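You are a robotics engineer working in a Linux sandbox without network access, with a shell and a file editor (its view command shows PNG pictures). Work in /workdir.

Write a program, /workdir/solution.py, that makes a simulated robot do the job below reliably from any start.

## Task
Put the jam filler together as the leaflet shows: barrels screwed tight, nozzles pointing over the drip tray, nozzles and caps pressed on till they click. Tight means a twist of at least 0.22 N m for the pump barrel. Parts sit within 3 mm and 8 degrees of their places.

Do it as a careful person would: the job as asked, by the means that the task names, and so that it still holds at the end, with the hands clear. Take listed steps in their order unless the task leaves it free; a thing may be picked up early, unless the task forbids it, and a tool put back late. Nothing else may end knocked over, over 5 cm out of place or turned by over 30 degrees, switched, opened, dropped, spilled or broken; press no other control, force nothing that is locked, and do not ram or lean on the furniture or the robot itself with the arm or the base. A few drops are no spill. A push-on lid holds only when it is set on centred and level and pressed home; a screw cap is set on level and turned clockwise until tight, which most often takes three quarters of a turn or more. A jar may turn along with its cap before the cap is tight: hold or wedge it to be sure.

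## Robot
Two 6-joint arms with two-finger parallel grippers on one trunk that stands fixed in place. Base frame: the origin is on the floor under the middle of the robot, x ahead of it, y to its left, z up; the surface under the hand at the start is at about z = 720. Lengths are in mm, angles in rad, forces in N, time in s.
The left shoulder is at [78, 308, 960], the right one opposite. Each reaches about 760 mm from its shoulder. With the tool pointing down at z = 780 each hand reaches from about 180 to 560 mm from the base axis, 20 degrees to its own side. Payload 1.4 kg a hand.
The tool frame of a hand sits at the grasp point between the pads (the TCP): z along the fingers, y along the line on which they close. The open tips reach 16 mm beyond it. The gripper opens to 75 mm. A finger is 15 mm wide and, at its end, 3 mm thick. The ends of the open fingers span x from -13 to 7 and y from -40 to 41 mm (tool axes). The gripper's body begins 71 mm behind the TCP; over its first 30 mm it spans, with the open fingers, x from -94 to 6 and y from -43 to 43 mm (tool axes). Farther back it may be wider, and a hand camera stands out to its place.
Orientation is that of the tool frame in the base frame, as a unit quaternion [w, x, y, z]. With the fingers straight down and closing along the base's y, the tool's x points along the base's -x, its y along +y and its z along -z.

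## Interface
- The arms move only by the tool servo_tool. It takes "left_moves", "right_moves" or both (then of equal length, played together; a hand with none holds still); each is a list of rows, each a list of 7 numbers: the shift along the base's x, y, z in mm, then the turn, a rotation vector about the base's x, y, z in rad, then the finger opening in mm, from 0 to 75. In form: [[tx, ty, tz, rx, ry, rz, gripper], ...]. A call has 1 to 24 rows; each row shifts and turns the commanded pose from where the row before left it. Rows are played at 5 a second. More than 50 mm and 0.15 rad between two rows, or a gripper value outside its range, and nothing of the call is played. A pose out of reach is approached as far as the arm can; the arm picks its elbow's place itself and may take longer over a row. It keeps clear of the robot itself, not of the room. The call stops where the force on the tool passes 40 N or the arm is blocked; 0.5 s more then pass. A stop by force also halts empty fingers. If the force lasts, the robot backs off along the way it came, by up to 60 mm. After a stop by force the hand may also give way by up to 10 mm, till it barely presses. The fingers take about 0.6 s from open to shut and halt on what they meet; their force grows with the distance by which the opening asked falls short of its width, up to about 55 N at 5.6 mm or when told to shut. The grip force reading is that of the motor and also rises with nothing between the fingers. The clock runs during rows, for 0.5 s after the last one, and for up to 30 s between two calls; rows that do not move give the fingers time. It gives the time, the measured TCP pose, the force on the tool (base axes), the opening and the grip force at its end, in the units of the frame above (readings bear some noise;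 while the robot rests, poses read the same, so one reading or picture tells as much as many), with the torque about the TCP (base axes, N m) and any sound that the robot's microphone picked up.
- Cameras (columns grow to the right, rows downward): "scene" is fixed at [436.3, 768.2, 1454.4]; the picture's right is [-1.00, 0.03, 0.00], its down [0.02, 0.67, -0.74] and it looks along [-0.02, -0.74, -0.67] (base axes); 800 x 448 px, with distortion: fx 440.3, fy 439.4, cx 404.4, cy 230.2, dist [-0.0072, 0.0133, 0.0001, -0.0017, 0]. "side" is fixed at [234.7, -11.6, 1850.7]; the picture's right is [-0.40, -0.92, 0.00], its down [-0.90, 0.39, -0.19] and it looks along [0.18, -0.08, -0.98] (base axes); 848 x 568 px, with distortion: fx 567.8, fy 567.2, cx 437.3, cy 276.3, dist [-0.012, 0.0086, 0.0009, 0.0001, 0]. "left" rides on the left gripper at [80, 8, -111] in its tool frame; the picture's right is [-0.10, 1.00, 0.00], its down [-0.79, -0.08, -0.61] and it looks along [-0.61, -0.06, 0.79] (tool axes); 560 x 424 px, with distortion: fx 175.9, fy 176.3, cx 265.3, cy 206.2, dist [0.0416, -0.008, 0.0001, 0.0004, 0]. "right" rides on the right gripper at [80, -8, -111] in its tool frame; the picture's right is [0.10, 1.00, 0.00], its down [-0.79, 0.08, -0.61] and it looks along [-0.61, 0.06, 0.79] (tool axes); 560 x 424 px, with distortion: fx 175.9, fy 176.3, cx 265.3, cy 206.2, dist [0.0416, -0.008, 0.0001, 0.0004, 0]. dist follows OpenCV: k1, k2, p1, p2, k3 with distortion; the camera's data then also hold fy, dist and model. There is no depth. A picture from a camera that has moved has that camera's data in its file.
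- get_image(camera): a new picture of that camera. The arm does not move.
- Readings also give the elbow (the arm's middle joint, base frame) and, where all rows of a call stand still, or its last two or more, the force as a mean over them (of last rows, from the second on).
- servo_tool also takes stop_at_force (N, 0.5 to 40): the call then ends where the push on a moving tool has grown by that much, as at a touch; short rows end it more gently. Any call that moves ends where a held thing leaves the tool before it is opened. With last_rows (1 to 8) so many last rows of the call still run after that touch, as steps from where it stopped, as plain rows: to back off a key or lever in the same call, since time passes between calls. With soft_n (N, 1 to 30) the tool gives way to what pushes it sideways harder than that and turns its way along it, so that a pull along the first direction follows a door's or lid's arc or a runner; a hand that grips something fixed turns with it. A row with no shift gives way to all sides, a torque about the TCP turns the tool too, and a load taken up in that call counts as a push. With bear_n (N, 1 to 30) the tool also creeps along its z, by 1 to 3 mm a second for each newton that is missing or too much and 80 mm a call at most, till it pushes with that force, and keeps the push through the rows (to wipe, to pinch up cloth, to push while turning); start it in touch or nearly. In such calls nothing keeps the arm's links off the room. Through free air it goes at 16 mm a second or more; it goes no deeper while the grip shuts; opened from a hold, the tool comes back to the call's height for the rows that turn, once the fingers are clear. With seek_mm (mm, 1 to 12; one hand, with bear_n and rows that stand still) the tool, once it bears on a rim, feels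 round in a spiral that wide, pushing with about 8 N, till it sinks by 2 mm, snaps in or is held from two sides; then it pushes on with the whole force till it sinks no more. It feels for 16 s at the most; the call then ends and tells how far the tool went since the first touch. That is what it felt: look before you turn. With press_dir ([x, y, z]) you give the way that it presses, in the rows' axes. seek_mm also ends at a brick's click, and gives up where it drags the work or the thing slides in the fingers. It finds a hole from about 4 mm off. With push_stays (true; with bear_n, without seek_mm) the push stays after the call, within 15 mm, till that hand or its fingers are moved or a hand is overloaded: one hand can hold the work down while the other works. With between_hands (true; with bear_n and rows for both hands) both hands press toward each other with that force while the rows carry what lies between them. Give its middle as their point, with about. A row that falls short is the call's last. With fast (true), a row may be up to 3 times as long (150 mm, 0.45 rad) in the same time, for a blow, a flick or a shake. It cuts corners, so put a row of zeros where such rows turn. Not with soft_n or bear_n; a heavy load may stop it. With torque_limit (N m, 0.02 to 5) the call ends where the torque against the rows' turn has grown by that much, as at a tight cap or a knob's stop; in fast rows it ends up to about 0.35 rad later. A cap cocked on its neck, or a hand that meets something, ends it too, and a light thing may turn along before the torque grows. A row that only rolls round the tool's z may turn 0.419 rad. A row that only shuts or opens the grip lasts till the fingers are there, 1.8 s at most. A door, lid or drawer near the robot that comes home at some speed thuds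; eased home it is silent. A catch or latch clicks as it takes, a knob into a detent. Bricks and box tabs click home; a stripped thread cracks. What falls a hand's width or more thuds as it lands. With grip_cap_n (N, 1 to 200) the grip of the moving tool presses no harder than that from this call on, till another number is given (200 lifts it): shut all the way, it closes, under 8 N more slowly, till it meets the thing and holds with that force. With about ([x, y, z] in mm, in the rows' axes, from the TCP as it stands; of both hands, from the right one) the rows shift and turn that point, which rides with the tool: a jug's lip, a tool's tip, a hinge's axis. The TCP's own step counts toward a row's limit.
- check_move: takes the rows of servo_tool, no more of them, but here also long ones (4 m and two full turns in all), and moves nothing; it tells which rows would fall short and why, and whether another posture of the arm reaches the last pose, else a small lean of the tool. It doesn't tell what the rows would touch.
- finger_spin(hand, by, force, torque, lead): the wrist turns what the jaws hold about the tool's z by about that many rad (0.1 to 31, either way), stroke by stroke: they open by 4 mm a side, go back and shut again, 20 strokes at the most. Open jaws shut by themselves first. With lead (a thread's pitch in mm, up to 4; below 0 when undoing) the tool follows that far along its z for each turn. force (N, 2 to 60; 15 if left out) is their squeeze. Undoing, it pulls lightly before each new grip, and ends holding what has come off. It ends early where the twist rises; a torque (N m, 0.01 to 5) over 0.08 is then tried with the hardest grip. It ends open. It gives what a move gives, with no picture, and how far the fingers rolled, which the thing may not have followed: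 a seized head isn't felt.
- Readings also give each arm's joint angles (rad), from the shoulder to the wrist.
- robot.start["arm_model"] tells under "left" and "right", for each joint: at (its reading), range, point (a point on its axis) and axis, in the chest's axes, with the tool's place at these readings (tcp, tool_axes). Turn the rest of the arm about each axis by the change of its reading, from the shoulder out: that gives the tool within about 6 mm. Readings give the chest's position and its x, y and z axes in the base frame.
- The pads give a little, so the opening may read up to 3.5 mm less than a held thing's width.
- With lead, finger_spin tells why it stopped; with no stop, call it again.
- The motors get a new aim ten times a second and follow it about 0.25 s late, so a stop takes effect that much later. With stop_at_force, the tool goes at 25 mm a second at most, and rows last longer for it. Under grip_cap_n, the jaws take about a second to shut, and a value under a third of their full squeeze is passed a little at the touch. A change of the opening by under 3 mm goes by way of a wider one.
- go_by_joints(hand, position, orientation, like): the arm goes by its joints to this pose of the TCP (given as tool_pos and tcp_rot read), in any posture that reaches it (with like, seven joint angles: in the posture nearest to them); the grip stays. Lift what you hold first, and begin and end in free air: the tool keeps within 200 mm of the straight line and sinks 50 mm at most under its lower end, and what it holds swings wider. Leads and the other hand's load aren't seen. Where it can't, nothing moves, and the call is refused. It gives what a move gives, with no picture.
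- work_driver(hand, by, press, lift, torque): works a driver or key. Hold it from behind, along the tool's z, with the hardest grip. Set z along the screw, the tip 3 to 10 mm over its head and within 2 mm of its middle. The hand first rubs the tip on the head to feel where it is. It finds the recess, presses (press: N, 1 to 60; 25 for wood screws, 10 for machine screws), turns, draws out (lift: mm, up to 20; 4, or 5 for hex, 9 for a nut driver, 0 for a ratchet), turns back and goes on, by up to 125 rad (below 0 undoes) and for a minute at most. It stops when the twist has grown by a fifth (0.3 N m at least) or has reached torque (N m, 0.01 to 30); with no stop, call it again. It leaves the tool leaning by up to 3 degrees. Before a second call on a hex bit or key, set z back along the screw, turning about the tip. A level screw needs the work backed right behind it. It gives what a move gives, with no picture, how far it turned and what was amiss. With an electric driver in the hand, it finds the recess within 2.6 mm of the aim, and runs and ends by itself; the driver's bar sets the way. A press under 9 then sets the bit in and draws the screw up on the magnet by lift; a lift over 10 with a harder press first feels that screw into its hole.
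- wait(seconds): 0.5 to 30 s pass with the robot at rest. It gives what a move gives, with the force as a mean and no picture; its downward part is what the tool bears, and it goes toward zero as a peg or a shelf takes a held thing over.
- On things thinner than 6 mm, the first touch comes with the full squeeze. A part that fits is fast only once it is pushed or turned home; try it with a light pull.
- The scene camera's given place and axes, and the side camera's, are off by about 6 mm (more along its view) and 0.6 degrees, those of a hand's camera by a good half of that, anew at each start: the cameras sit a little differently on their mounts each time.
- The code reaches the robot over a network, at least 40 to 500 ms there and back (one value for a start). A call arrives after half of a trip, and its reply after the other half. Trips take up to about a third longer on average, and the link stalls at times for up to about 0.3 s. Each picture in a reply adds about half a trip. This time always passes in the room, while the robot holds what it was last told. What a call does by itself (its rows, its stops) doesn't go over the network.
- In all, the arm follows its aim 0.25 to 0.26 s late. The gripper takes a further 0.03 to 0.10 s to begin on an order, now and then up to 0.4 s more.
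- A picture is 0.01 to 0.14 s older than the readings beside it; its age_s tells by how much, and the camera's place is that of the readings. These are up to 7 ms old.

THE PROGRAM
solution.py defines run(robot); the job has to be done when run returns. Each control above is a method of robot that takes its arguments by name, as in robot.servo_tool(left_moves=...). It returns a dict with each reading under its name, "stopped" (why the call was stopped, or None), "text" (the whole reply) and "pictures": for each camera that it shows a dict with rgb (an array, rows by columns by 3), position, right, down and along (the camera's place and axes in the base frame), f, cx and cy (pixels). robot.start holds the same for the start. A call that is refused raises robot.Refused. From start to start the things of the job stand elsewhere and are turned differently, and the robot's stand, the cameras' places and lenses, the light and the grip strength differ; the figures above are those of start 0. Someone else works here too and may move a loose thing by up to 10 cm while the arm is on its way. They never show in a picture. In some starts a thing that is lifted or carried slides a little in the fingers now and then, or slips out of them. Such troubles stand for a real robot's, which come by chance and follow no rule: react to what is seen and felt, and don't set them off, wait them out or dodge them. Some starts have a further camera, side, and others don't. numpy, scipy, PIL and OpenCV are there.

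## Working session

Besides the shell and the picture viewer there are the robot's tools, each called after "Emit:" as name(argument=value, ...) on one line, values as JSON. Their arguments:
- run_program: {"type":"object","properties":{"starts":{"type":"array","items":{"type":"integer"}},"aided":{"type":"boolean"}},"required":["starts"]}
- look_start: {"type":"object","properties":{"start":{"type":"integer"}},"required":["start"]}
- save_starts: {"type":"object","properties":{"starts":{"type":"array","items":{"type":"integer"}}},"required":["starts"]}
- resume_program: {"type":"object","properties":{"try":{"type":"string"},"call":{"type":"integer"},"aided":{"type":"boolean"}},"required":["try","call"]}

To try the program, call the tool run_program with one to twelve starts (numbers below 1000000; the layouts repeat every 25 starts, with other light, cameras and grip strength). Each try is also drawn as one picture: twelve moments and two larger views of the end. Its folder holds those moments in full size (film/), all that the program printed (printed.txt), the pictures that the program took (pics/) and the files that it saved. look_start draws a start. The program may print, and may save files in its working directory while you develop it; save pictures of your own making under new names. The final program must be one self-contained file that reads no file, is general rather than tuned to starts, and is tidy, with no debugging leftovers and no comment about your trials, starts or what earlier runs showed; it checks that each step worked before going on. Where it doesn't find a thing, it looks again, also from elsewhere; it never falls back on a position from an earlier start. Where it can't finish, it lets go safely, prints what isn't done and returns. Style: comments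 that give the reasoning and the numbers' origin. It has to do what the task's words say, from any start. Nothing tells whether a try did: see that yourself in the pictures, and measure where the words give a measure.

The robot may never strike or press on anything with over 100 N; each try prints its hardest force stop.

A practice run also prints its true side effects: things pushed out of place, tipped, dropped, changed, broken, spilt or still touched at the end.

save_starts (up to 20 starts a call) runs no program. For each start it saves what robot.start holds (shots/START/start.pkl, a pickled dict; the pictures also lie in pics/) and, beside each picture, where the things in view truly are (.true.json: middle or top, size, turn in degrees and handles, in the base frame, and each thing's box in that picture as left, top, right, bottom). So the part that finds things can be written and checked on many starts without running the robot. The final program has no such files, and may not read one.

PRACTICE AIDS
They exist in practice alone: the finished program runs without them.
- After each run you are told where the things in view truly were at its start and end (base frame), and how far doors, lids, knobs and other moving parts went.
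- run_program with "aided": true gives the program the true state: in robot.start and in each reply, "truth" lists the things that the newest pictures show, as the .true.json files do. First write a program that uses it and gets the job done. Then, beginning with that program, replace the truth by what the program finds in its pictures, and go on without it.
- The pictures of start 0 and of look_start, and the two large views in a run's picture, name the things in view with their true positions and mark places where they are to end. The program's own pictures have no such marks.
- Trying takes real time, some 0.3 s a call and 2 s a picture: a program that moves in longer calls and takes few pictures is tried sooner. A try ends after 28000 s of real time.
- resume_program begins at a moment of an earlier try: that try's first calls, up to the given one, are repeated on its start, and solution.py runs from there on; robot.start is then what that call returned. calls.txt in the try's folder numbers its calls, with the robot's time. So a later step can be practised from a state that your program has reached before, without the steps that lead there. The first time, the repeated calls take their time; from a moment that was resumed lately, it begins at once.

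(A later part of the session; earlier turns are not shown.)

```bash
cd /workdir; cat src/m6_arms.py src/m7_sight.py
```

```text
from m5_plan import *  #DEV
from contextlib import suppress


# --------------------------------------------------------------------------
# Driving the robot
# --------------------------------------------------------------------------

class Trouble(Exception):
    """A step didn't work out."""


TRIM = np.array([7.0] * 3 + [0.05] * 3)       # twice the most that friction keeps the tool from its command
TOUCH = 16.0                                  # N; twice the most that friction shows as a force in free air
BORNE = 6.5                                   # N; more than it shows upward


class Arms:
    """Moves the hands to true poses, and keeps the world model up with what the robot reads and sees."""

    def __init__(self, robot):
        self.robot, self.world = robot, World()
        self.reading, self.clicks = {}, 0
        self.note(robot.start)
        self.command = dict(self.reading)       # rows count from the commanded pose, so it is kept track of
        self.adrift = set()                     # the hands whose commanded pose is only guessed
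        self.opening = dict.fromkeys(HANDS, 75.0)
        for hand in HANDS:
            self.world.mount[hand] = inv(self.reading[hand]) @ camera_pose(robot.start["pictures"][hand])

    def note(self, reply):
        self.reply = reply
        self.clicks += "snap" in (reply.get("heard") or "")
        for hand in HANDS:
            self.reading[hand] = pose = shift(reply[hand + "_tool_pos"])
            pose[:3, :3] = Rotation.from_quat(np.roll(reply[hand + "_tcp_rot"], -1)).as_matrix()
            self.world.read(hand, pose)
            self.world.width[hand] = reply[hand + "_width"]

    def force(self, hand):
        return np.array(self.reply[hand + "_ft_force"], float)

    def load(self, hand):
        return next((t for t in self.world.things if t.holder == hand), None)

    def play(self, hand, poses, opening=None, **options):
        """Play commanded poses, one a row. Returns why that was stopped, or None."""
        self.opening[hand] = self.opening[hand] if opening is None else float(opening)
        fine = [self.command[hand]]
        for pose in poses:
            start, step = fine[-1], between(fine[-1], pose)
            count = int(max(norm(step[:3]) / 49, norm(step[3:]) / 0.149)) + 1       # the longest row allowed
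            fine += [stepped(start, step * (i + 1) / count) for i in range(count)]
        for i in range(1, len(fine), 24):
            way = np.array([self.command[hand], *fine[i:i + 24]])
            width = self.world.width[hand]
            before = self.reading[hand], self.reply["time_s"], hand in self.adrift  #DEV
            rows = [[*step, self.opening[hand]] for step in between(way[:-1], way[1:]).round(5).tolist()]
            self.note(self.robot.servo_tool(**{hand + "_moves": rows}, **options))
            self.command[hand] = way[-1]
            self.robot.moved(hand, way, before, self.reading[hand], self.reply, options)  #DEV
            if self.reply["stopped"] or "bear_n" in options or "out of reach" in self.reply["text"]:
                self.command[hand] = self.reading[hand]
                self.adrift.add(hand)
            load = self.load(hand)
            if load and not self.opening[hand] and (
                    self.world.width[hand] < width / 2 or "left the tool" in (self.reply["stopped"] or "")):
                self.world.forget(load)
                raise Trouble(f"the {load.kind} slipped out of the fingers")
            if self.reply["stopped"]:
                return self.reply["stopped"]

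    def follow(self, hand, corners, pace=35.0, **options):
        """Go through joint angles by rows of pace mm at most, easing into each corner since the arm lags."""
        poses, q = [], inverse(hand, self.command[hand])[0]
        for goal in corners:
            fine = forward(hand, np.linspace(q, goal, 21))
            steps = between(fine[:-1], fine[1:])
            size = 20 * max(norm(steps[:, :3]).max() / pace, norm(steps[:, 3:]).max() / 0.13)
            if size > 0.01 or goal is corners[-1]:
                count = int(size) + 1
                shares = np.r_[np.arange(1, count), count - 0.3, count] / count
                poses += list(forward(hand, q + shares[:, None] * (goal - q)))
            q = goal
        return self.play(hand, poses, **options)

    def line(self, hand, pose, pace=20.0, **options):
        """Go straight to a true pose. Returns why that was stopped, or None."""
        q, room = self.world.joints_for(hand, pose)
        if room < -0.12:
            raise Trouble(f"the {hand} hand can't reach there")
        start, goal = self.command[hand], forward(hand, q)
        step = between(start, goal)
        count = int(max(norm(step[:3]) / pace, norm(step[3:]) / 0.1)) + 1
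        return self.play(hand, [stepped(start, step * (i + 1) / count) for i in range(count)], **options)

    def home_in(self, hand, pose, points, tolerance, trim=np.zeros(6)):
        """Bring these points of the tool to where the pose has them. Friction leaves the joints 2 to 4 mm
        short, so the command goes beyond the pose by a trim, which is returned. Adding more than half of
        the miss each time makes the joints hunt."""
        for _ in range(8):
            self.go(hand, stepped(pose, trim), pace=6)
            now = self.world.tool(hand)
            miss = apply(pose, points) - apply(now, points)
            if norm(miss * (1, 1, 0.5)).max() < tolerance:
                break
            spin = 0.45 * between(now, pose)[3:]
            lever = pose[:3, :3] @ np.mean(points, 0)
            trim = np.clip(trim + np.r_[0.45 * miss.mean(0) - np.cross(spin, lever), spin], -TRIM, TRIM)
        self.robot.log("    home", _ + 1, miss.round(1).tolist(), trim[:3])  #DEV
        return trim

    def go(self, hand, pose, **options):
        """Go straight to a true pose, where nothing should stop the hand."""
        stopped = self.line(hand, pose, **options)
        if stopped or norm(self.force(hand)) > TOUCH:
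            raise Trouble(f"the {hand} hand met something")

    def rise(self, hand, height, **options):
        """Go straight up, and back toward the shoulder where the arm is too short for that."""
        pose = shift(0, 0, height) @ self.world.tool(hand)
        self.go(hand, self.world.pose_at(hand, within_reach(self.world, hand, pose, 0.02)), **options)
        self.anchor(hand)

    def lower(self, hand, pose, trim=np.zeros(6)):
        """Go down to a true pose, or till something bears the hand. Friction can leave it 8 mm above its command.
        The arm gives 1 mm for 1.5 N, so short ways need no guard against force."""
        for extra in (0, 3, 6, 9):
            height = self.world.tool(hand)[2, 3] - pose[2, 3]
            if height < 1.5 or extra and self.force(hand)[2] > BORNE:
                break
            guard = {"stop_at_force": 9} if height > 14 else {}
            self.line(hand, shift(0, 0, -extra) @ stepped(pose, trim), pace=5 if guard else 3, **guard)

    def rest(self, hand):
        """Stop pushing: aim at where the hand is."""
        self.play(hand, [self.reading[hand]])

    def stay(self, hand, rows=1, **options):
        return self.play(hand, [self.command[hand]] * rows, **options)

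    def anchor(self, hand):
        """Make the commanded pose known again; go_by_joints alone takes an absolute one. Free air only."""
        if hand in self.adrift:
            pose = self.command[hand]
            with suppress(self.robot.Refused):      # at the very end of its reach; the guess has to do then
                self.note(self.robot.go_by_joints(
                    hand=hand, position=pose[:3, 3].tolist(),
                    orientation=np.roll(Rotation.from_matrix(pose[:3, :3]).as_quat(), 1).tolist(),
                    like=np.insert(inverse(hand, pose)[0], 2, 0).tolist()))
                self.adrift.discard(hand)

    def travel(self, hand, pose, opening=None):
        """Go to a true pose over everything that stands about, with the other arm out of the way."""
        self.park(other_hand(hand))
        self.cross(hand, pose, opening)

    def cross(self, hand, pose, opening=None):
        load = self.load(hand)
        wide = self.world.width[hand] if load else max(self.opening[hand], opening or 0)
        corners = route(self.world, hand, pose, wide, load)
        if self.follow(hand, list(corners[1:]), opening=opening):
            raise Trouble(f"the {hand} hand met something on its way")
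        self.anchor(hand)

    def park(self, hand):
        if norm((self.world.tool(hand) - park_pose(hand))[:3, 3]) > 60:
            self.cross(hand, park_pose(hand))

    def picture(self, camera):
        return self.world.new_view(camera, self.robot.get_image(camera=camera)["pictures"][camera])
from m6_arms import *  #DEV


# --------------------------------------------------------------------------
# Keeping track of things
# --------------------------------------------------------------------------

# What the leaflet lists, with base and rack; the most telling first, since known things hide and rule out others.
COUNT = {"base": 1, "lid": 1, "follower": 1, "rack": 1, "ring": 2, "piston": 2, "valve": 2,
         "bar": 1, "tray": 1, "cap": 2, "barrel": 2, "hopper": 1, "nozzle": 2}
LANDMARKS = list(COUNT)[:7]                     # these show well enough in the scene camera alone
WORKPLACE = (380.0, 680.0, -250.0, 300.0)       # where both arms could work on the base

# Tool poses (x, y, z, heading, tilt) from which a hand's camera overlooks the near and the far part of the table.
VANTAGES = {"left": ((340, 330, 960, 0, -0.1), (440, 400, 925, 0.35, 0.15), (610, 340, 920, 0, 0.5),
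                     (590, 110, 920, -0.35, 0.55), (430, 110, 925, -0.3, 0.15)),
            "right": ((340, -280, 960, 0, -0.1), (430, -110, 935, 0.35, 0.15), (590, -120, 930, 0.3, 0.55),
                      (430, -340, 930, -0.3, 0.1))}
STANDING = np.array([1, 1, 0.3, 0.003, 0.003, 0.02])    # how well the pose of a thing on the table is known
SEATED = np.array([1, 1, 2, 0.02, 0.02, 0.03])          # and that of a part just let go in its place


class Sight:
    def __init__(self, arms):
        self.arms, self.world = arms, arms.world
        self.base = None
        self.queried = set()        # the loose things that have once been taken for moved
        self.seen = {}  #DEV

    def tell(self, part):  #DEV
        return "part %.0f/%.2f filler %.2f/%.0f L%d" % (*self.seen.get(part, (0, 0)), *agreement(self.seen, self.world.family(self.base)), self.world.level)  #DEV

    def known(self, kind):
        return [t for t in self.world.things if t.kind == kind]

    def missing(self):
        return [kind for kind in COUNT if len(self.known(kind)) < COUNT[kind]]

    def loose(self):
        return [t for t in self.world.things if t.kind in COUNT and t.kind not in FIXTURES
                and not t.fitted and t.holder not in HANDS]

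    # ---- the whole table

    def search(self, views, kinds, least, spread):
        """Look for the missing things of these kinds, and enter those that score more than least."""
        world = self.world
        for kind in kinds:
            wanted = COUNT[kind] - len(self.known(kind))
            area = WORKPLACE if kind == "base" else REACHABLE
            for score, pose in candidates(world, views, kind, area, wanted) if wanted else ():
                thing = Thing(kind, pose)
                if kind in self.missing() and not overlaps(world, thing): self.arms.robot.log(f"   find {kind} {score:.2f}", pose[:2, 3], self.arms.robot.true(kind, pose))  #DEV
                if score > least and kind in self.missing() and not overlaps(world, thing):
                    world.put(thing, None, pose, STANDING * (spread, spread, 1, 1, 1, 2))
                    if kind == "rack":
                        for name, at in [("hopper", (0, 0, 8))] + [("nozzle", (*at, 10)) for at in NOZZLE_HOLDERS]:
                            world.put(Thing(name, None), thing, shift(at), [0.7, 0.7, 0.5, 0.01, 0.01, 0.03])
                    for view in views:
                        world.fit(view, world.family(thing))

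    def trace(self, views, fixture):
        """Base and rack stand loose too. Find one anew, with all that it carries, if it isn't where it was."""
        world, family = self.world, self.world.family(fixture)
        here = edge_scores(world, views, fixture)[0]
        self.arms.robot.log(f"   trace {fixture.kind} {here:.2f}")  #DEV
        if here < 0.45:
            world.things = [t for t in world.things if t not in family]
            rough = by_edges(world, views, fixture.kind, around(fixture.pose, 120), 4,
                             yaw_of(fixture.pose) + np.radians(range(-15, 16, 3)))
            world.things += family
            old, best = fixture.pose, (here + 0.05, fixture.pose)
            for pose, _ in rough:
                fixture.pose = pose
                best = max(best, refine(world, views, fixture, 9), key=lambda b: b[0])
            fixture.pose = best[1]
            self.arms.robot.log(f"   traced {fixture.kind} {best[0]:.2f}", between(old, best[1]))  #DEV
            if fixture.pose is not old:
                world.put(fixture, None, fixture.pose, STANDING * (3, 3, 1, 1, 1, 1))
                for view in views:
                    world.fit(view, family)

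    def evidence(self, views, thing):
        """How much of a thing the views should show (in 4 px of edge), and how well they do, from 0 to 1."""
        world = self.world
        due = sum(world.edges(view, [thing]).weight.sum() for view in views)
        if thing.kind == "valve" and thing.holder is not None:
            # Down in its neck a valve shows only the top of its knob; higher up it would cover the rim.
            knob, rim = (colour_votes(world, views, GREEN, apply(world.pose(thing), circle(r, z, 12)))
                         for r, z in ((3.5, 20), (14.5, 21.5)))
            self.arms.robot.log("   valve", knob.mean().round(2), np.sort(rim)[-3:].mean().round(2))  #DEV
            return due, knob.mean() - np.sort(rim)[-3:].mean()
        return due, edge_scores(world, views, thing)[0] * (due + 6) / (due + 1e-6)

    def revise(self, views, sockets):
        """Forget what the views don't show where it was, and look for what is missing: first in the sockets
        (kind, and pose on the base) that it may have dropped into."""
        world = self.world
        for fixture in self.known("base") + self.known("rack"):
            self.trace(views, fixture)
        for thing in self.loose():
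            due, score = self.evidence(views, thing)
            if score < 0.42: self.arms.robot.log(f"   weak {thing.kind} {due:.0f}/{score:.2f}", self.arms.robot.true(thing.kind, self.world.pose(thing)))  #DEV
            if due > 8 and score < 0.33:
                world.forget(thing)
        for kind, pose in sockets:
            if kind in self.missing():
                thing = world.put(Thing(kind, None), self.base, pose, SEATED)
                for view in views:
                    world.fit(view, [thing])
                due, score = self.evidence(views, thing)
                self.arms.robot.log(f"   socket {kind} {due:.0f}/{score:.2f}", self.arms.robot.true(thing.kind, self.world.pose(thing)))  #DEV
                if due < 8 or score < 0.42:
                    world.forget(thing)
        self.search(views, COUNT, 0.4, 5)

    def vantages(self, near):
        poses = [(hand, shift(v[:3]) @ tool(*v[3:])) for hand in HANDS for v in VANTAGES[hand]]
        if near is not None:
            poses.sort(key=lambda p: norm(p[1][:2, 3] + (20, 0) - near[:2]))
            poses = sorted(poses[:3], key=lambda p: p[0]) + sorted(poses[3:], key=lambda p: p[0])
        return poses

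    def survey(self, near=None, sockets=()):
        """Look the table over, with the scene camera and then from each vantage. If the trouble was near some
        point, the three nearest come first and may do."""
        arms, world = self.arms, self.world
        for hand in HANDS:
            arms.park(hand)
        views = [arms.picture("scene")]
        try:
            if self.base:
                world.take_in(views[0])
            else:
                self.search(views, LANDMARKS, 0.3, 25)
            for i, (hand, pose) in enumerate(self.vantages(near)):
                arms.travel(hand, overhead(world, hand, pose, arms.load(hand)))
                view = arms.picture(hand)
                if world.take_in(view, anew=True) or self.base:
                    world.keep_view(view)
                    views.append(view)
                self.arms.robot.log("   vantage", hand, pose[:3, 3], world.level, views[-1] is view)  #DEV
                if near is not None and i == 2:
                    self.revise(views, sockets)
                    if not self.missing():
                        return
            self.revise(views, sockets)
        finally:
            for view in views:
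                world.drop_slot(view)
        if not self.base and self.known("base"):
            self.base = self.known("base")[0]
            world.things.append(Thing("room", self.base.pose))

    # ---- close by

    def look(self, camera):
        """Take a picture in. Returns it, and for each thing how much outline is due and the share found."""
        world, view = self.world, self.arms.picture(camera)
        held = view.hand and self.arms.load(camera)
        seen = world.take_in(view)
        if seen is None: self.arms.robot.log("   no match", camera)  #DEV
        if seen is None:
            seen = world.fit(view, [held]) if held else {}
        if held and seen[held][1] < 0.7:
            self.reseat(view, seen, held)
        if view.slot is not None:
            world.drop_slot(view)
        self.seen = seen  #DEV
        return view, seen

    def try_pose(self, view, seen, thing, pose, spread, pivot=None):
        """Try another pose in its holder for a thing, and keep it if it fits the picture clearly better."""
        world, (was_due, was_found) = self.world, seen.get(thing, (0, 0))
        before = world.snapshot()
        old = thing.pose  #DEV
        thing.pose = pose
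        world.doubt(thing, spread, pivot)
        due, found = world.fit(view, [thing])[thing]
        if found > max(0.5, was_found + 0.1) and due > 0.7 * was_due:
            self.arms.robot.log(f"   {'SLID' if pivot is not None else 'SHIFTED'} {thing.kind} {was_due:.0f}/{was_found:.2f}>{due:.0f}/{found:.2f}", between(old, thing.pose) * (1, 1, 1, 57, 57, 57), self.arms.robot.true(thing.kind, world.pose(thing)))  #DEV
            seen[thing] = due, found
        else:
            world.restore(before, view)

    def reseat(self, view, seen, part):
        """Find a held part anew if it has slid in the fingers: along the pads, or about the line they close on."""
        world, old = self.world, part.pose
        steps = np.arange(-8, 9) * 1.5
        slides = grid(steps, steps).reshape(-1, 3)[:, (0, 2, 1)]
        offsets = slides @ world.tool(part.holder)[:3, :3].T
        best = edge_scores(world, [view], part)[0] + 0.04, old
        for pitch in np.radians(range(-24, 25, 6)):
            part.pose = shift(FINGERTIPS) @ turn(1, pitch) @ shift(-FINGERTIPS) @ old
            score = edge_scores(world, [view], part, offsets) - 0.003 * norm(slides) - 0.1 * abs(pitch)
            best = max(best, (score.max(), shift(slides[score.argmax()]) @ part.pose), key=lambda b: b[0])
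        part.pose = old
        if best[1] is not old:
            self.try_pose(view, seen, part, best[1], [2, 0.4, 2, 0.01, 0.06, 0.01], FINGERTIPS)

    def touched(self, held=None):
        """After a touch the base, which stands loose, may have slid, and so may a part in the fingers."""
        self.world.doubt(self.base, [0.7, 0.7, 0, 0, 0, 0.005])
        if held:
            self.world.doubt(held, [0.7, 0.2, 0.7, 0.01, 0.03, 0.01], FINGERTIPS)

    def confirm(self, hand, part):
        """Make sure that a loose part is where the hand is about to take it."""
        world = self.world
        world.doubt(part, STANDING * (1, 1, 0, 0, 0, 0.5))
        view, seen = self.look(hand)
        score, pose = refine(world, [view], part, 24)
        if score > edge_scores(world, [view], part)[0] + 0.08:
            self.try_pose(view, seen, part, inv(world.pose(part.holder)) @ pose, STANDING * (3, 3, 1, 1, 1, 2))
        if agreement(seen, [part])[0] < 0.5: self.arms.robot.log("  LOW", part.kind, self.tell(part), f"refined {score:.2f}", between(world.pose(part), pose)[:2], self.arms.robot.true(part.kind, pose))  #DEV
        if agreement(seen, [part])[0] < 0.42:
            if part.holder is None:
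                world.forget(part)
            raise Trouble(f"the {part.kind} isn't where it was")
        return view, seen

    def check_table(self, view, seen):
        """Make sure that nothing loose in the picture has been moved, since it might now be in the way."""
        for thing in self.loose():
            if thing not in self.queried and doubtful(seen, [thing], 0.25, 10):
                score = refine(self.world, [view], thing, 9)[0]
                self.arms.robot.log("   gone?", view.hand, thing.kind, "%.0f/%.2f" % seen[thing], f"{score:.2f}", self.arms.robot.true(thing.kind, self.world.pose(thing)))  #DEV
                if score < 0.28:
                    self.queried.add(thing)
                    raise Trouble(f"the {thing.kind} isn't where it was")

    def check_hold(self, hand, part):
        """See how the part sits in the fingers. Returns what was seen."""
        self.world.doubt(part, [0.2, 0.05, 0.2, 0.002, 0.01, 0.002], FINGERTIPS)
        seen = self.look(hand)[1]
        if agreement(seen, [part])[0] < 0.5: self.arms.robot.log("  LOW held", part.kind, self.tell(part), self.arms.robot.true(part.kind, self.world.pose(part)))  #DEV
        return seen

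    def check_filler(self, seen):
        """Make sure that the filler is where it is thought to be."""
        if agreement(seen, self.world.family(self.base))[0] < 0.35:
            raise Trouble("the filler isn't where it was")
```

```bash
cd /workdir; cat src/m8_job.py; cat solution.py; cat dev/rig.py
```

```text
from m7_sight import *  #DEV


# --------------------------------------------------------------------------
# The job
# --------------------------------------------------------------------------

# A step of the leaflet: the part, its place on the base, and the heights of its foot over the table
# when it sits, when it first meets what it goes into, and when it is let go.
Step = namedtuple("Step", "kind at seat entry free")
STEPS = ([Step("tray", (-89.0, 0.0), 11, 17, 12)]
         + [Step("nozzle", at, 46, 59, 46) for at in NOZZLE_SOCKETS]
         + [Step("valve", at, 44.5, 66, 57) for at in NECKS]     # lower down the fingers would wedge in the neck
         + [Step("ring", at, 44.5, 66, 46.5) for at in NECKS]
         + [Step("barrel", at, 61.5, 66, 61.5) for at in NECKS]  # so far on top of the thread
         + [Step("piston", at, 66.5, 122.5, 69) for at in NECKS]
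         + [Step("bar", (0.0, 0.0), 141.3, 164.5, 142)]
         + [Step("cap", at, 149.5, 164.5, 149.5) for at in NECKS]
         + [Step("hopper", HOPPER_SOCKET, 44.5, 64, 46), Step("follower", HOPPER_SOCKET, 90.5, 162.5, 98),
            Step("lid", HOPPER_SOCKET, 155.5, 162.5, 155.5)])
CLICKS = ("nozzle", "cap")
SCREWED_HOME, PITCH = 52.5, 3.0     # the height of a tight barrel's foot, and how far it sinks in a turn
ROD_TIP = (0.0, 0.0, 98.0)
DOWNWARD = [0, 0, -1]
FULL_GRIP = 200
ATTEMPTS = 8


class BadHold(Trouble):
    """The part should be put down and taken anew."""


class Job:
    def __init__(self, robot):
        self.arms = Arms(robot)
        self.world, self.sight = self.arms.world, Sight(self.arms)
        self.fitted = {}                # step: the part that sits there
        self.hand = self.grip = None    # the hand at work, and how it holds its part

    # ---- where things belong

    def seated(self, kind, at=None):
        return [part for step, part in self.fitted.items() if step.kind == kind and at in (None, step.at)]

    def place(self, step, height):
        """The part's pose in the base's frame with its foot at this height. Pistons and hopper have play,
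        so what goes onto them is aimed at them as they stand."""
        if step.kind in ("bar", "cap"):
            tips = [apply(p.pose, ROD_TIP) for p in self.seated("piston", step.at if step.kind == "cap" else None)]
            along = tips[0] - tips[-1]
            return shift(*np.mean(tips, 0)[:2], height) @ turn(2, np.arctan2(along[1], along[0]))
        if step.kind in ("follower", "lid"):
            hopper = self.seated("hopper")[0].pose
            return shift(*apply(hopper, (0, 0, height - hopper[2, 3]))[:2], height)
        return shift(*step.at, height) @ turn(2, np.pi / 2 if step.kind == "tray" else 0)

    def goal(self, step, height):
        return self.world.pose(self.sight.base) @ self.place(step, height)

    def on_base(self, part):
        return inv(self.world.pose(self.sight.base)) @ self.world.pose(part)

    def sits(self, step, part):
        """Whether the part is in its place: by the task's 3 mm and 8 degrees, and 1 mm for what the cameras miss."""
        pose, place = self.on_base(part), self.place(step, step.seat)
        skew = 0 if part.kind in ROUND else np.abs(wrap(yaw_of(place @ twins(part.kind)) - yaw_of(pose))).min()
        return norm((pose - place)[:3, 3]) < 4 and max(lean_of(pose), skew) < np.radians(8)

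    def report(self, tag, step, part):  #DEV
        T = self.on_base(part); d = between(self.place(step, T[2, 3]), T); r = self.arms.reply; h = part.holder  #DEV
        self.arms.robot.log(f"  {tag} t{r['time_s']:.0f} off{d[:2]} z{T[2, 3]:.1f} lean{np.degrees(T[:2, 2])}" + ("" if part.kind in ROUND else f" yaw{np.degrees(wrap(2 * d[5]) / 2):.1f}"), self.sight.tell(part), f"F{r[h + '_ft_force']} w{r[h + '_width']}" if h in HANDS else "", r.get("heard", ""), "|", self.arms.robot.true(part.kind, self.world.pose(part)))  #DEV

    # ---- taking up and putting down

    def take(self, part, plan):
        arms, world, hand, grip = self.arms, self.world, plan.hand, plan.grip

        def above(height):
            return shift(0, 0, height) @ world.pose(part) @ plan.take @ grip.pose

        self.hand, self.grip = hand, grip
        arms.travel(hand, above(50), grip.opening)
        self.sight.check_table(*self.sight.confirm(hand, part))
        self.sight.check_table(*self.sight.look("scene"))
        arms.go(hand, above(16))
        self.sight.confirm(hand, part)
        arms.home_in(hand, above(0), [FINGERTIPS], 1.6)
        arms.stay(hand, opening=0, grip_cap_n=FULL_GRIP)
        # The pads give, so the opening reads up to 3.5 mm less than the part's width.
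        if not max(grip.width - 4, 0.8) < world.width[hand] < grip.width + 3:
            arms.stay(hand, opening=grip.opening)
            raise Trouble(f"the {part.kind} wasn't gripped as meant")
        # The pads have centred the part and turned it parallel to themselves; the rest of its pose is as it was.
        meant, found = inv(grip.pose), inv(world.tool(hand)) @ world.pose(part) @ plan.take
        held = apply(grip.pose, FINGERTIPS)
        pivot = apply(found, held) * (1, 0, 1)
        pose = turn(1, between(meant, found)[4]) @ meant
        world.put(part, hand, shift(pivot - apply(pose, held)) @ pose, np.zeros(6))
        world.doubt(part, [1, 0.4, 1, 0.02, 0.03, 0.02], pivot)
        arms.rise(hand, 45)
        self.sight.check_hold(hand, part)

    def way_to_hold(self, part, pose, rise):
        """Which twin of the part in hand is best set down at this pose, as it is held; None if none can be."""
        held = Grip(inv(part.pose), *self.grip[1:])
        cost, twin = Site(self.world, self.hand, part, pose, rise, [held], slack=4).best(0, held.release)
        return twin if np.isfinite(cost) else None

    def put_down(self, part):
        """Stand the part in hand on a free spot of the table."""
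        arms, world, hand = self.arms, self.world, self.hand
        for spot in free_places(world, hand, part, world.tool(hand)[:3, 3]):
            pose = on_table(*spot[:2], 0 if part.kind in ROUND else yaw_of(world.pose(part)))
            twin = self.way_to_hold(part, shift(0, 0, 3) @ pose, 35)
            if twin is not None:
                break
        else:
            raise Trouble(f"there is no room to put the {part.kind} down")

        def above(height):
            return shift(0, 0, height) @ pose @ twin @ inv(part.pose)

        arms.travel(hand, above(40))
        self.sight.check_hold(hand, part)
        arms.go(hand, above(10), pace=8)
        arms.lower(hand, above(-3))
        arms.rest(hand)
        arms.stay(hand, opening=self.grip.release)
        world.put(part, None, on_table(*world.pose(part)[:2, 3], yaw_of(world.pose(part))), STANDING * (2, 2, 1, 1, 1, 2))
        arms.rise(hand, 45)
        self.sight.confirm(hand, part)

    # ---- setting in

    @staticmethod
    def passage(step):
        """The lowest height at which the arm has to be free with the part, and how far up from there."""
        return step.free + 2, max(step.entry + 20 - step.free, 35)

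    def bring(self, step, part):
        """Carry the part over its place. Returns which of its twins is to be set in."""
        lowest, rise = self.passage(step)
        twin = self.way_to_hold(part, self.goal(step, lowest), rise)
        if twin is None:
            raise BadHold(f"the {part.kind} can't be set in as it is held")
        self.arms.travel(self.hand, self.goal(step, step.entry + 22) @ twin @ inv(part.pose))
        self.sight.check_filler(self.sight.check_hold(self.hand, part))
        self.report("brought", step, part)  #DEV
        return twin

    def line_up(self, step, part, aim):
        """Bring the part just over the rim. All fits have about a millimetre of play, so the aim has to be
        better than that. Returns the command's trim."""
        arms, hand = self.arms, self.hand
        ends = [(-60.0, 0, 0), (60.0, 0, 0)] if step.kind == "bar" else [(0.0, 0, 0)]
        arms.line(hand, aim(step.entry + 8), pace=8)
        arms.anchor(hand)
        self.sight.check_filler(self.sight.check_hold(hand, part))
        trim = arms.home_in(hand, aim(step.entry + 3.5), apply(part.pose, ends), 1.5)
        self.sight.check_hold(hand, part)
        self.report("by hand", step, part)  #DEV
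        return arms.home_in(hand, aim(step.entry + 2.5), apply(part.pose, ends), 0.7, trim)

    def insert(self, step, part, twin):
        """Get the part past the rim and down. If it catches, feel round for the hole; failing that,
        back off and aim anew."""
        arms, world, hand, clicks = self.arms, self.world, self.hand, self.arms.clicks

        def aim(height):
            return self.goal(step, height) @ twin @ inv(part.pose)

        def foot():
            return self.on_base(part)[2, 3]

        past_rim = step.entry - 3.5     # a rim that holds the part up bends the arm, which reads as 2 mm of way
        for attempt in range(4):
            trim = self.line_up(step, part, aim)
            self.report("aimed", step, part)  #DEV
            arms.lower(hand, aim(max(step.entry - 7, step.free - 2)), trim)
            self.report("pushed", step, part)  #DEV
            # Feeling round ends with the part right down, which for a valve drives the fingers into the neck.
            if foot() > past_rim and (step.kind != "valve" or attempt > 1):
                arms.stay(hand, 3, bear_n=4, seek_mm=4, press_dir=DOWNWARD)
                trim = np.zeros(6)
                self.report("sought", step, part)  #DEV
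            if foot() < past_rim and step.kind in CLICKS:
                for force in (14, 20, 28):
                    if arms.clicks == clicks:
                        arms.stay(hand, 8, bear_n=force, press_dir=DOWNWARD)
                        self.report(f"pressed {force}", step, part)  #DEV
            elif foot() < step.free - 4:
                arms.line(hand, shift(0, 0, step.free - foot()) @ world.tool(hand))
            elif foot() < past_rim:
                arms.lower(hand, aim(step.free), trim)
                self.report("lowered", step, part)  #DEV
            # The hand is to rest where it is, or it would spring aside as it opens.
            arms.rest(hand)
            self.sight.touched(part)
            if step.kind in CLICKS and arms.clicks > clicks:
                return
            self.sight.check_hold(hand, part)
            self.report("rested", step, part)  #DEV
            # What needs no click drops the last of the way by itself, so less will do after a failure.
            allowed = min(3 * (1 if step.kind in CLICKS else attempt + 1), (step.entry - step.free) / 2)
            if foot() < step.free + allowed and norm((self.on_base(part) - self.place(step, 0))[:2, 3]) < 4:
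                return
            for piston in self.seated("piston") if step.kind in ("bar", "cap") else ():
                world.doubt(piston, [0.5, 0.5, 0, 0.01, 0.01, 0])
        raise BadHold(f"the {part.kind} doesn't go in")

    def leave(self, step, part, twin):
        """Let the part go, and see that it sits."""
        arms, world, hand = self.arms, self.world, self.hand
        arms.stay(hand, opening=self.grip.release)
        world.put(part, self.sight.base, self.place(step, step.seat) @ twin, SEATED)
        part.fitted = True
        self.sight.touched()
        try:
            for _ in range(2):
                arms.rise(hand, 40)
                due, score = self.sight.evidence([self.sight.look(hand)[0]], part)
                self.report(f"left {due:.0f}/{score:.2f}", step, part)  #DEV
                if due > 8 and score > 0.33 and self.sits(step, part):
                    self.fitted[step] = part
                    return
            raise Trouble(f"the {part.kind} doesn't sit in its place")
        except Trouble:
            world.forget(part)
            raise

    def fit_part(self, step):
        world = self.world
        if not self.held():
            loose = [t for t in self.sight.loose() if t.kind == step.kind]
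            if not loose:
                raise Trouble(f"the {step.kind} isn't to be seen")
            lowest, rise = self.passage(step)
            plans = [(best_plan(world, t, world.pose(t), self.goal(step, lowest), rise), t) for t in loose]
            plan, part = min(plans, key=lambda p: p[0].cost)
            if not plan.hand:
                raise Trouble(f"there is no way to get the {step.kind} to its place")
            self.arms.robot.log(f"### {STEPS.index(step)} {step.kind} {plan.hand} tilt {np.degrees(plan.grip.tilt):.0f} cost {plan.cost:.1f} at", world.pose(part)[:3, 3])  #DEV
            self.take(part, plan)
        part = self.held()
        twin = self.bring(step, part)
        self.insert(step, part, twin)
        self.leave(step, part, twin)

    def held(self):
        return self.hand and self.arms.load(self.hand)

    # ---- screwing

    def tighten(self, step):
        """Turn the barrel down, stroke by stroke. The arms reach it only leaning, so the whole hand swings
        round its axis. It is tight when it is down and the twist stops two strokes running."""
        arms, world, part = self.arms, self.world, self.fitted[step]
        plans = [(stroke_plan(world, hand, part, self.goal(step, SCREWED_HOME)), hand) for hand in HANDS]
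        (_, grip, first, last), hand = max(plans, key=lambda p: p[0][0] + 0.3 * (p[1] == self.hand))
        if grip is None:
            raise Trouble("there is no room to turn the barrel")
        self.arms.robot.log(f"### screw {hand} tilt {np.degrees(grip.tilt):.0f} from {np.degrees(first):.0f} to {np.degrees(last):.0f}")  #DEV

        def at(heading):
            # 2 mm deeper in the pads than for carrying, lest its corners wedge it out at their edge
            return self.goal(step, part.pose[2, 3]) @ turn(2, heading) @ shift(2, 0, 0) @ grip.pose

        def heading():
            return yaw_of(inv(self.goal(step, 0)) @ world.tool(hand) @ inv(grip.pose))

        def swing(to, **options):
            angles = np.linspace(heading(), to, int(abs(to - heading()) / 0.12) + 2)[1:]
            return arms.play(hand, [forward(hand, world.joints_for(hand, at(a))[0]) for a in angles], **options)

        def stroke(start, end):
            arms.line(hand, at(heading()))
            if swing(start):
                raise Trouble("the hand met something beside the barrel")
            arms.anchor(hand)
            self.sight.touched()
            self.sight.check_filler(self.sight.look(hand)[1])
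            arms.go(hand, at(start))
            # The pads slip at about 0.4 N m under 22 N, which spares the thread and doesn't turn the base along.
            arms.stay(hand, 3, opening=0, grip_cap_n=22)
            if not grip.width - 4 < world.width[hand] < grip.width + 3:
                raise Trouble("the barrel wasn't gripped as meant")
            stopped = swing(end, torque_limit=0.26)
            self.report(f"stroke {np.degrees(start - heading()):.0f} M{arms.reply[hand + '_torque'][2]} {(stopped or '')[30:70]}", step, part)  #DEV
            sunk = min(PITCH * (start - heading()) / (2 * np.pi), max(part.pose[2, 3] - SCREWED_HOME, 0))
            part.pose = shift(0, 0, -sunk) @ part.pose
            world.doubt(part, [0, 0, 0.6, 0, 0, 0])
            arms.stay(hand, opening=grip.opening)
            return "torque" in (stopped or "")

        self.hand, self.grip = hand, grip
        arms.travel(hand, shift(0, 0, 45) @ at((first + last) / 2), grip.opening)
        self.sight.check_filler(self.sight.look(hand)[1])
        arms.go(hand, at((first + last) / 2), pace=10)
        stops = 0
        for _ in range(int(30 / (first - last)) + 4):       # the thread has three turns; allow for half as much again
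            stops = stops + 1 if stroke(first, last) else 0
            if stops >= 2 and part.pose[2, 3] < SCREWED_HOME + 4:
                arms.rise(hand, 45)
                self.sight.look(hand)
                self.report("tight", step, part)  #DEV
                return
            if stops == 2:      # it binds too early, so it has caught askew: turn it back
                stroke(last, first)
                stops = 0
        raise Trouble("the barrel doesn't get tight")

    # ---- the whole

    def get_clear(self):
        """Take the hand up from whatever it was doing. A part that doesn't come along is let go."""
        arms, world, hand, part = self.arms, self.world, self.hand, self.held()
        arms.rest(hand)
        if part:
            goal = world.pose_at(hand, within_reach(world, hand, shift(0, 0, 60) @ world.tool(hand), 0.02))
            if not arms.line(hand, goal, stop_at_force=TOUCH):
                return
            world.forget(part)
        if not arms.opening[hand]:
            arms.stay(hand, opening=min(world.width[hand] + 9, 75))
        arms.rise(hand, 45)

    def recover(self, step, trouble):
        """Get the hand clear, and see how things stand now. A part that has slipped may have dropped home."""
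        near = self.world.tool(self.hand)[:3, 3] if self.hand else None
        if self.hand:
            self.get_clear()
        vacant = [s for s in STEPS if s.kind == step.kind and s not in self.fitted and self.sight.base]
        self.sight.survey(near, [(s.kind, self.place(s, s.seat)) for s in vacant])
        for other in vacant:
            for part in self.sight.loose():
                if part.kind == other.kind and self.sits(other, part):
                    self.world.hand_over(part, self.sight.base)
                    self.fitted[other], part.fitted = part, True
        if isinstance(trouble, BadHold) and self.held() and step.kind != "nozzle":      # a nozzle can't stand
            self.put_down(self.held())

    def carry_out(self, step):
        """Do a step, with a new look round after each failure. Returns whether it is done."""
        trouble = None
        for _ in range(ATTEMPTS):
            try:
                if trouble or not self.sight.base:
                    self.recover(step, trouble)
                if not self.sight.base:
                    raise Trouble("the filler's base isn't to be seen")
                if step not in self.fitted:
                    self.fit_part(step)
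                if step.kind == "barrel":
                    self.tighten(step)
                return True
            except Trouble as error:
                self.arms.robot.trouble(error, step.kind)  #DEV
                print(f"{step.kind}: {error}")
                trouble = error
        return False

    def withdraw(self):
        """Put down what is still held, and take both hands clear."""
        if self.hand:
            with suppress(Trouble):
                self.get_clear()
            with suppress(Trouble):
                if self.held():
                    self.put_down(self.held())
        for hand in HANDS:
            with suppress(Trouble):
                self.arms.park(hand)

    def run(self):
        for i, step in enumerate(STEPS):
            self.arms.robot.checkpoint(self, f"{i}")  #DEV
            if not self.carry_out(step):
                print("Not done:", ", ".join(s.kind for s in STEPS[i:]))
                break
        self.withdraw()
import sys; sys.path[:0]=['/workdir/src','/workdir/dev']
from rig import *
cv2.setNumThreads(1)
def run(robot):
    job=Job(Tap(robot)); job.run(); job.arms.robot.log('END',len(job.fitted),'cpu',time.process_time())
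"""dev helpers for running on the robot: call log, checkpoints, truth"""
from util import *
from m8_job import *
import os,json
class Tap:
    def __init__(s,robot,n0=0):
        s.r=robot; s.start=robot.start; s.Refused=robot.Refused; s.n=n0; s.f=open('calls.pkl','wb'); s.truth=robot.start.get('truth'); s.t=open('log.txt','w',buffering=1)
        pickle.dump(('start',{},s.slim(robot.start)),s.f)
    def slim(s,r):
        r=dict(r); r['pictures']={c:{k:v for k,v in p.items() if k!='rgb'} for c,p in r.get('pictures',{}).items()}; return r
    def __getattr__(s,name):
        def call(**k):
            r=getattr(s.r,name)(**k); s.n+=1; pickle.dump((name,k,s.slim(r)),s.f); s.f.flush()
            if r.get('truth'):
                s.truth=r['truth']
            if r.get('stopped') and 'torque grew' not in r['stopped']: s.log('   stop',r['stopped'][:90])
            if r.get('heard','snap')!='snap': s.log('   heard',r['heard'])
            return r
        return call
    def moved(s,h,way,before,read,r,opt):
        with open('moves.pkl','ab') as f: pickle.dump((s.n,h,way,before,read,r['time_s'],r[h+'_ft_force'],r['stopped'],opt,r[h+'_width']),f)
    def checkpoint(s,job,name,**extra):
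        A=job.arms; A.robot=None; A.__dict__.pop('view',None); rp=A.reply; A.reply=s.slim(rp); A.world.__dict__.pop('last',None)
        pickle.dump((job,s.n,extra),open(f'cp_{name}.pkl','wb')); A.robot=s; A.reply=rp; s.log('== cp',name)
    def true(s,kind,T):
        mid=apply(T,SHAPES[kind].ball[0]); C=[t for t in s.truth or [] if NAME[t['name']]==kind and norm(np.array(t['centre'])-mid)<30]
        if not C: return ''
        t=min(C,key=lambda t:norm(np.array(t['centre'])-mid)); return f"d{(np.array(t['centre'])-mid)[:2]} z{t['foot_top_z'][0]-720:.0f} tilt{t['tilt']}"
    def trouble(s,t,kind):
        s.log('TROUBLE',t,[(x['centre'],x['foot_top_z'],x['tilt']) for x in s.truth or [] if NAME[x['name']]==kind])
    def log(s,*a): print(s.n,*a,file=s.t)
def sounds(r):
    import re
    return [l[:110].replace('the commanded pose is now the measured one','').replace('tool went since the first touch','went') for l in r['text'].split('\n') if not re.match(r'(time_s|left|right|chest|truth|stopped)',l) and l.strip()]
def restore(robot,path):
    job,n,extra=pickle.load(open(path,'rb')); job.arms.robot=Tap(robot,n)
    for t in job.world.things: t.shape=SHAPES[t.kind]
    return job,extra
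LOOSE=[8,8,.3,.003,.003,.08]
def truth_init(A):
    w=A.world; R=A.robot
    for h in HANDS: A.follow(h,[inverse(h,shift(0,0,0)@park_pose(h))[0]])
    V=[]; tr={}
    for t in R.start['truth']: tr[t['name'],tuple(t['centre'])]=t
    for c in ('scene','side'):
        if c in R.start['pictures']:
            V.append(A.picture(c))
            for t in R.truth: tr[t['name'],tuple(t['centre'])]=t
    T=candidates(w,V,'base',(400,650,-200,250),1)[0][1]; b=np.round((T[:2,3]-(15,0))/50)*50+(15,0)
    base=w.put(Thing('base',None),None,on_table(*b),[4,4,.3,.002,.002,.02]); w.things.append(Thing('room',np.eye(4),base))
    tp=true_poses(tr.values()); noz=[T for k,T in tp if k=='nozzle']; hop=[T for k,T in tp if k=='hopper']
    Rk=on_table(*hop[0][:2,3],yaw_of(noz[0])); w.put(Thing('rack',None),None,Rk,[2,2,.3,.002,.002,.02])
    tp=[x for x in tp if x[0]!='nozzle']+[('nozzle',Rk@shift(*a,10)) for a in NOZZLE_HOLDERS]
    for k,T in tp: w.put(Thing(k,None),None,T,[1,1,.3,.003,.003,.02])
    for v in V:
        w.fit(v,spreads=(8,5,3,2,1.3,.9)); w.drop_slot(v)
    for h,p,hd,tl in (('left',(340,330,960),0,-.1),('left',(440,400,925),.35,.15),('left',(450,130,920),-.3,.2),('left',None,0,0),('right',(340,-280,960),0,-.1),('right',(430,-110,935),.35,.15),('right',(420,-340,930),-.3,.1)):
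        if p is None: A.park(h); continue
        A.follow(h,[inverse(h,shift(p)@tool(hd,tl))[0]]); s=A.look(h); R.log('survey',h,bool(s))
    return base
def rel_truth(A,kind,near):
    """true pose of the thing of this kind nearest to a point"""
    C=[t for t in A.robot.truth if NAME[t['name']]==kind]
    if not C: return 'not in view'
    t=min(C,key=lambda t:norm(np.array(t['centre'])-near)); return f"c{t['centre']} z{t['foot_top_z']} yaw{t['yaw']} tilt{t['tilt']}"
```

```bash
cd /workdir; ls -t dev | head -30; ls runs | tail -20; ls runs/022*; cat runs/022*/solution.py 2>/dev/null | head -80; df -h /workdir | tail -1
```

```text
t19.py
t18.py
sol_dev.py
t17.py
t16.py
t15.py
st3.py
__pycache__
lint.py
t4.py
ed.py
t14.py
t13.py
t8.py
t11.py
st2.py
t12.py
st1.py
t9.py
t10.py
replay.py
t7.py
rig.py
t6.py
util.py
t5.py
mv.py
x1.py
calls.py
bases.pkl
018_start109
018_start110
018_start111
020_start112
020_start113
020_start114
020_start115
020_start116
020_start117
020_start118
020_start119
020_start121
020_start122
020_start123
020_start124
021_start122
022_start112
022_start114
022_start116
022_start122
runs/022_start112:
calls.pkl
calls.txt
film
film.png
log.txt
moves.pkl
out.npy
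pics
printed.txt
solution.py

runs/022_start114:
calls.pkl
calls.txt
film
film.png
log.txt
moves.pkl
out.npy
pics
printed.txt
solution.py

runs/022_start116:
calls.pkl
calls.txt
film
film.png
log.txt
moves.pkl
out.npy
pics
printed.txt
solution.py

runs/022_start122:
calls.pkl
calls.txt
film
film.png
log.txt
moves.pkl
out.npy
pics
printed.txt
solution.py
import sys; sys.path[:0]=['/workdir/src','/workdir/dev']
from rig import *
def run(robot):
    R=Tap(robot); A=Arms(R); h='left'; rng=np.random.default_rng(1); out=[]
    A.follow('right',[inverse('right',park_pose('right'))[0]])
    for q3,tilt in ((0.65,.3),(0.9,.5),(1.2,.2)):
        P=[shift(x,100,930)@tool(-.2,tilt) for x in range(300,700,2)]; Q=inverse(h,np.array(P)); i=np.argmin(np.abs(Q[0][:,2]-q3)+(Q[1]<0))
        T=P[i]; A.follow(h,[Q[0][i]])
        for var in 'abcd':
            for k in range(7):
                G=shift(*rng.uniform(-1.2,1.2,2),0)@T
                if var=='a': way=[shift(0,0,z)@G for z in (6,3,0)]
                if var=='b': way=[shift(0,0,z)@G for z in (6,6,4,2,0)]
                if var=='c': way=[shift(0,z/3,z)@G@turn(0,z*.001) for z in (6,6,3,0)]
                if var=='d': way=[shift(0,0,z)@G for z in (12,8,4,0)]
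                A.play(h,way); e=between(A.command[h],A.reading[h]); r0=A.reading[h]
                A.note(R.wait(seconds=.5)); e1=between(A.command[h],A.reading[h])
                if k>3:
                    A.play(h,[shift(0,0,-z)@G for z in (3,6)]); e2=between(A.command[h],A.reading[h])
                    A.play(h,[shift(0,0,6)@G,G])
                else: e2=e*np.nan
                out.append((q3,'abcd'.index(var),k,*e,*e1,*e2))
    np.save('out.npy',np.array(out))
import sys; sys.path[:0]=['/workdir/src','/workdir/dev']
from rig import *
def run(robot):
    R=Tap(robot); A=Arms(R); h='left'; rng=np.random.default_rng(1); out=[]
    A.follow('right',[inverse('right',park_pose('right'))[0]])
    for q3,tilt in ((0.65,.3),(0.9,.5),(1.2,.2)):
        P=[shift(x,100,930)@tool(-.2,tilt) for x in range(300,700,2)]; Q=inverse(h,np.array(P)); i=np.argmin(np.abs(Q[0][:,2]-q3)+(Q[1]<0))
        T=P[i]; A.follow(h,[Q[0][i]])
        for var in 'abcd':
            for k in range(7):
                G=shift(*rng.uniform(-1.2,1.2,2),0)@T
                if var=='a': way=[shift(0,0,z)@G for z in (6,3,0)]
                if var=='b': way=[shift(0,0,z)@G for z in (6,6,4,2,0)]
                if var=='c': way=[shift(0,z/3,z)@G@turn(0,z*.001) for z in (6,6,3,0)]
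                if var=='d': way=[shift(0,0,z)@G for z in (12,8,4,0)]
                A.play(h,way); e=between(A.command[h],A.reading[h]); r0=A.reading[h]
                A.note(R.wait(seconds=.5)); e1=between(A.command[h],A.reading[h])
                if k>3:
                    A.play(h,[shift(0,0,-z)@G for z in (3,6)]); e2=between(A.command[h],A.reading[h])
                    A.play(h,[shift(0,0,6)@G,G])
                else: e2=e*np.nan
                out.append((q3,'abcd'.index(var),k,*e,*e1,*e2))
    np.save('out.npy',np.array(out))
import sys; sys.path[:0]=['/workdir/src','/workdir/dev']
from rig import *
def run(robot):
    R=Tap(robot); A=Arms(R); h='left'; rng=np.random.default_rng(1); out=[]
    A.follow('right',[inverse('right',park_pose('right'))[0]])
    for q3,tilt in ((0.65,.3),(0.9,.5),(1.2,.2)):
        P=[shift(x,100,930)@tool(-.2,tilt) for x in range(300,700,2)]; Q=inverse(h,np.array(P)); i=np.argmin(np.abs(Q[0][:,2]-q3)+(Q[1]<0))
        T=P[i]; A.follow(h,[Q[0][i]])
        for var in 'abcd':
            for k in range(7):
                G=shift(*rng.uniform(-1.2,1.2,2),0)@T
                if var=='a': way=[shift(0,0,z)@G for z in (6,3,0)]
                if var=='b': way=[shift(0,0,z)@G for z in (6,6,4,2,0)]
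                if var=='c': way=[shift(0,z/3,z)@G@turn(0,z*.001) for z in (6,6,3,0)]
                if var=='d': way=[shift(0,0,z)@G for z in (12,8,4,0)]
                A.play(h,way); e=between(A.command[h],A.reading[h]); r0=A.reading[h]
                A.note(R.wait(seconds=.5)); e1=between(A.command[h],A.reading[h])
                if k>3:
                    A.play(h,[shift(0,0,-z)@G for z in (3,6)]); e2=between(A.command[h],A.reading[h])
                    A.play(h,[shift(0,0,6)@G,G])
                else: e2=e*np.nan
                out.append((q3,'abcd'.index(var),k,*e,*e1,*e2))
    np.save('out.npy',np.array(out))
import sys; sys.path[:0]=['/workdir/src','/workdir/dev']
from rig import *
def run(robot):
    R=Tap(robot); A=Arms(R); h='left'; rng=np.random.default_rng(1); out=[]
    A.follow('right',[inverse('right',park_pose('right'))[0]])
    for q3,tilt in ((0.65,.3),(0.9,.5),(1.2,.2)):
        P=[shift(x,100,930)@tool(-.2,tilt) for x in range(300,700,2)]; Q=inverse(h,np.array(P)); i=np.argmin(np.abs(Q[0][:,2]-q3)+(Q[1]<0))
        T=P[i]; A.follow(h,[Q[0][i]])
        for var in 'abcd':
            for k in range(7):
                G=shift(*rng.uniform(-1.2,1.2,2),0)@T
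/dev/vda        252G  2.2G   80G   3% /
```

```bash
cd /workdir; cat dev/ed.py; cat dev/t6.py; echo ----; cat dev/t7.py; echo ----; cat dev/t4.py; echo; ls runs/008_* | head -30
```

```text
def sub(path,old,new):
    path=path if path.startswith('/') else '/workdir/src/'+path
    s=open(path).read(); assert s.count(old)==1,(path,old,s.count(old))
    open(path,'w').write(s.replace(old,new))
def span(path,a,b,new):
    """replace from the start of a up to (not including) b"""
    path=path if path.startswith('/') else '/workdir/src/'+path
    s=open(path).read(); assert s.count(a)==1,(path,a,s.count(a)); i=s.index(a); j=len(s) if b is None else s.index(b,i+1)
    open(path,'w').write(s[:i]+new+s[j:])
from t3 import *
import resource
def show(kind,C,tp):
    return kind+''.join(f' {"*" if min([norm(T[:2,3]-U[:2,3]) for k,U in tp if k==kind]+[999])<18 else ""}{sc:.2f}' for sc,T in C)
def add(w,V,kind,T,spread=(6,6,.3,.003,.003,.05)):
    t=w.put(Thing(kind,None),None,T,spread); new=[t]
    if kind=='rack':
        new+=[w.put(Thing(k,None),t,shift(*a),[.7,.7,.5,.01,.01,.03]) for k,a in (('hopper',(0,0,8)),)+tuple(('nozzle',(*h,10)) for h in NOZZLE_HOLDERS)]
    for v in V: w.fit(v,new)
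    return t
COUNT = {"base": 1, "rack": 1, "lid": 1, "follower": 1, "bar": 1, "tray": 1,"ring": 2, "piston": 2, "valve": 2, "cap": 2, "barrel": 2}
if __name__=='__main__':
  for s in sys.argv[1:]:
    D=pickle.load(open(f'../runs/008_start{s}/log.pkl','rb')); st=D['start']; w=start_world(st); tp=truth_of(st); t0=time.time()
    L=[l for l in D['L'] if l['cam']!='side']
    def view(l):
        for h in HANDS: w.read(h,reading_pose(l['read'],h))
        return w.new_view(l['cam'],l['pic'])
    V=[view(L[0])]; out=[]
    for kind in ('base','lid','follower','rack','ring','piston','valve'):
        C=candidates(w,V,kind,(400,650,-200,250) if kind=='base' else REACHABLE,COUNT[kind]); out.append(show(kind,C[:3],tp))
        for c in C[:COUNT[kind]]:
            if c[0]>.3: add(w,V,kind,c[1],(25,25,.3,.003,.003,.05))
    print('start',s,' | '.join(out),f'[{time.time()-t0:.1f}]'); out=[]
    for l in L[1:7]:
        v=view(l); r=w.take_in(v,True); out.append(f"{w.level if r else 'X'}")
        if r: w.keep_view(v); V.append(v)
    print('   ',''.join(out),end=' '); out=[]
    for kind in ('bar','tray','cap','barrel'):
        C=candidates(w,V,kind,REACHABLE,COUNT[kind]); out.append(show(kind,C[:4],tp))
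        for c in C[:COUNT[kind]]: add(w,V,kind,c[1])
    print(' | '.join(out),f'[{time.time()-t0:.1f}]',resource.getrusage(0).ru_maxrss//1000,'MB',[T[:2,3] for k,T in tp if k=='barrel'],flush=True)
    if s=='25':
        ims=[]
        for v in V[:7]: w.fit(v); ims.append(overlay(w,v,1))
        save('/tmp/a.png',ims,3)
----
# smoke test: a fake robot that serves the logged survey pictures
from rig import *
D=pickle.load(open('../runs/008_start26/log.pkl','rb'))
class R:
    start=D['start']; Refused=Exception
os.chdir('/tmp'); job=Job(Tap(R())); A=job.arms; L=[l for l in D['L'] if l['cam']!='side']
def picture(c):
    l=next(l for l in L if l['cam']==c); L.remove(l); L.append(l)
    for h in HANDS: A.world.read(h,reading_pose(l['read'],h))
    return A.world.new_view(c,l['pic'])
A.picture=picture; A.play=lambda *a,**k:None
job.sight.survey(); print(job.sight.missing(),time.process_time())
job.sight.base.pose=shift(40,30,0)@job.sight.base.pose
job.sight.survey(np.array([500,0,0])); print(job.sight.missing(),time.process_time())
print(open('log.txt').read())
----
from t3 import *
from m8_job import *
import json
B=pickle.load(open('bases.pkl','rb'))
def truth_world(s):
    st=pickle.load(open(f'../shots/{s}/start.pkl','rb')); w=start_world(st)
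    tr={}
    for c in st['pictures']:
        J=json.load(open(f'../shots/{s}/pics/000_{c}.true.json'))
        for t in (J if isinstance(J,list) else J['things']): tr[t['name'],tuple(t['centre'])]=t
    st['truth']=list(tr.values())
    b=B[s][:2,3]; b=np.round((b-(15,0))/50)*50+(15,0)
    base=w.put(Thing('base',None),None,on_table(*b),[1]*6); w.things.append(Thing('room',np.eye(4),base))
    tp=true_poses(st['truth']); noz=[T for k,T in tp if k=='nozzle']; hop=[T for k,T in tp if k=='hopper']
    if hop:
        R=on_table(*hop[0][:2,3],yaw_of(noz[0]) if noz else 0); w.put(Thing('rack',None),None,R,[1]*6)
        tp=[x for x in tp if x[0]!='nozzle']+[('nozzle',R@shift(*a,10)) for a in NOZZLE_HOLDERS]
    for k,T in tp: w.put(Thing(k,None),None,T,[1]*6)
    for h in HANDS: w.read(h,shift(215,330*SIDE[h],1000)@tool(0,0))
    return w,base
if __name__=='__main__':
  for s in map(int,sys.argv[1:]):
    w,base=truth_world(s); out=f'{s} {base.pose[:2,3]}'; t0=time.time()
    for st in STEPS:
        kind=st.kind; pl=lambda z: shift(*st.at,z)@turn(2,np.pi/2*(kind in('tray','bar'))); C=[t for t in w.things if t.kind==kind and t.holder is None]
        if not C: w.put(Thing(kind,None),base,pl(st.seat),[1]*6); out+=f' {kind[:3]}?'; continue
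        P=[(best_plan(w,t,w.pose(t),base.pose@pl(Job.passage(st)[0]),Job.passage(st)[1]),t) for t in C]; p,t=min(P,key=lambda x:x[0].cost)
        out+=f' {kind[:3]}'+(f'{p.hand[0].upper()}{np.degrees(p.grip.tilt):.0f}/{p.cost:.0f}' if np.isfinite(p.cost) else 'XXX%s'%w.pose(t)[:2,3].round())
        t.holder,t.pose=base,pl(SCREWED_HOME if kind=="barrel" else st.seat)
    print(out,f'[{time.time()-t0:.0f}s]',flush=True)

runs/008_start25:
calls.txt
film.png
log.pkl
printed.txt
solution.py

runs/008_start26:
calls.txt
film.png
log.pkl
printed.txt
solution.py

runs/008_start27:
calls.txt
film.png
log.pkl
printed.txt
solution.py

runs/008_start28:
calls.txt
film.png
log.pkl
printed.txt
solution.py

runs/008_start29:
calls.txt
```

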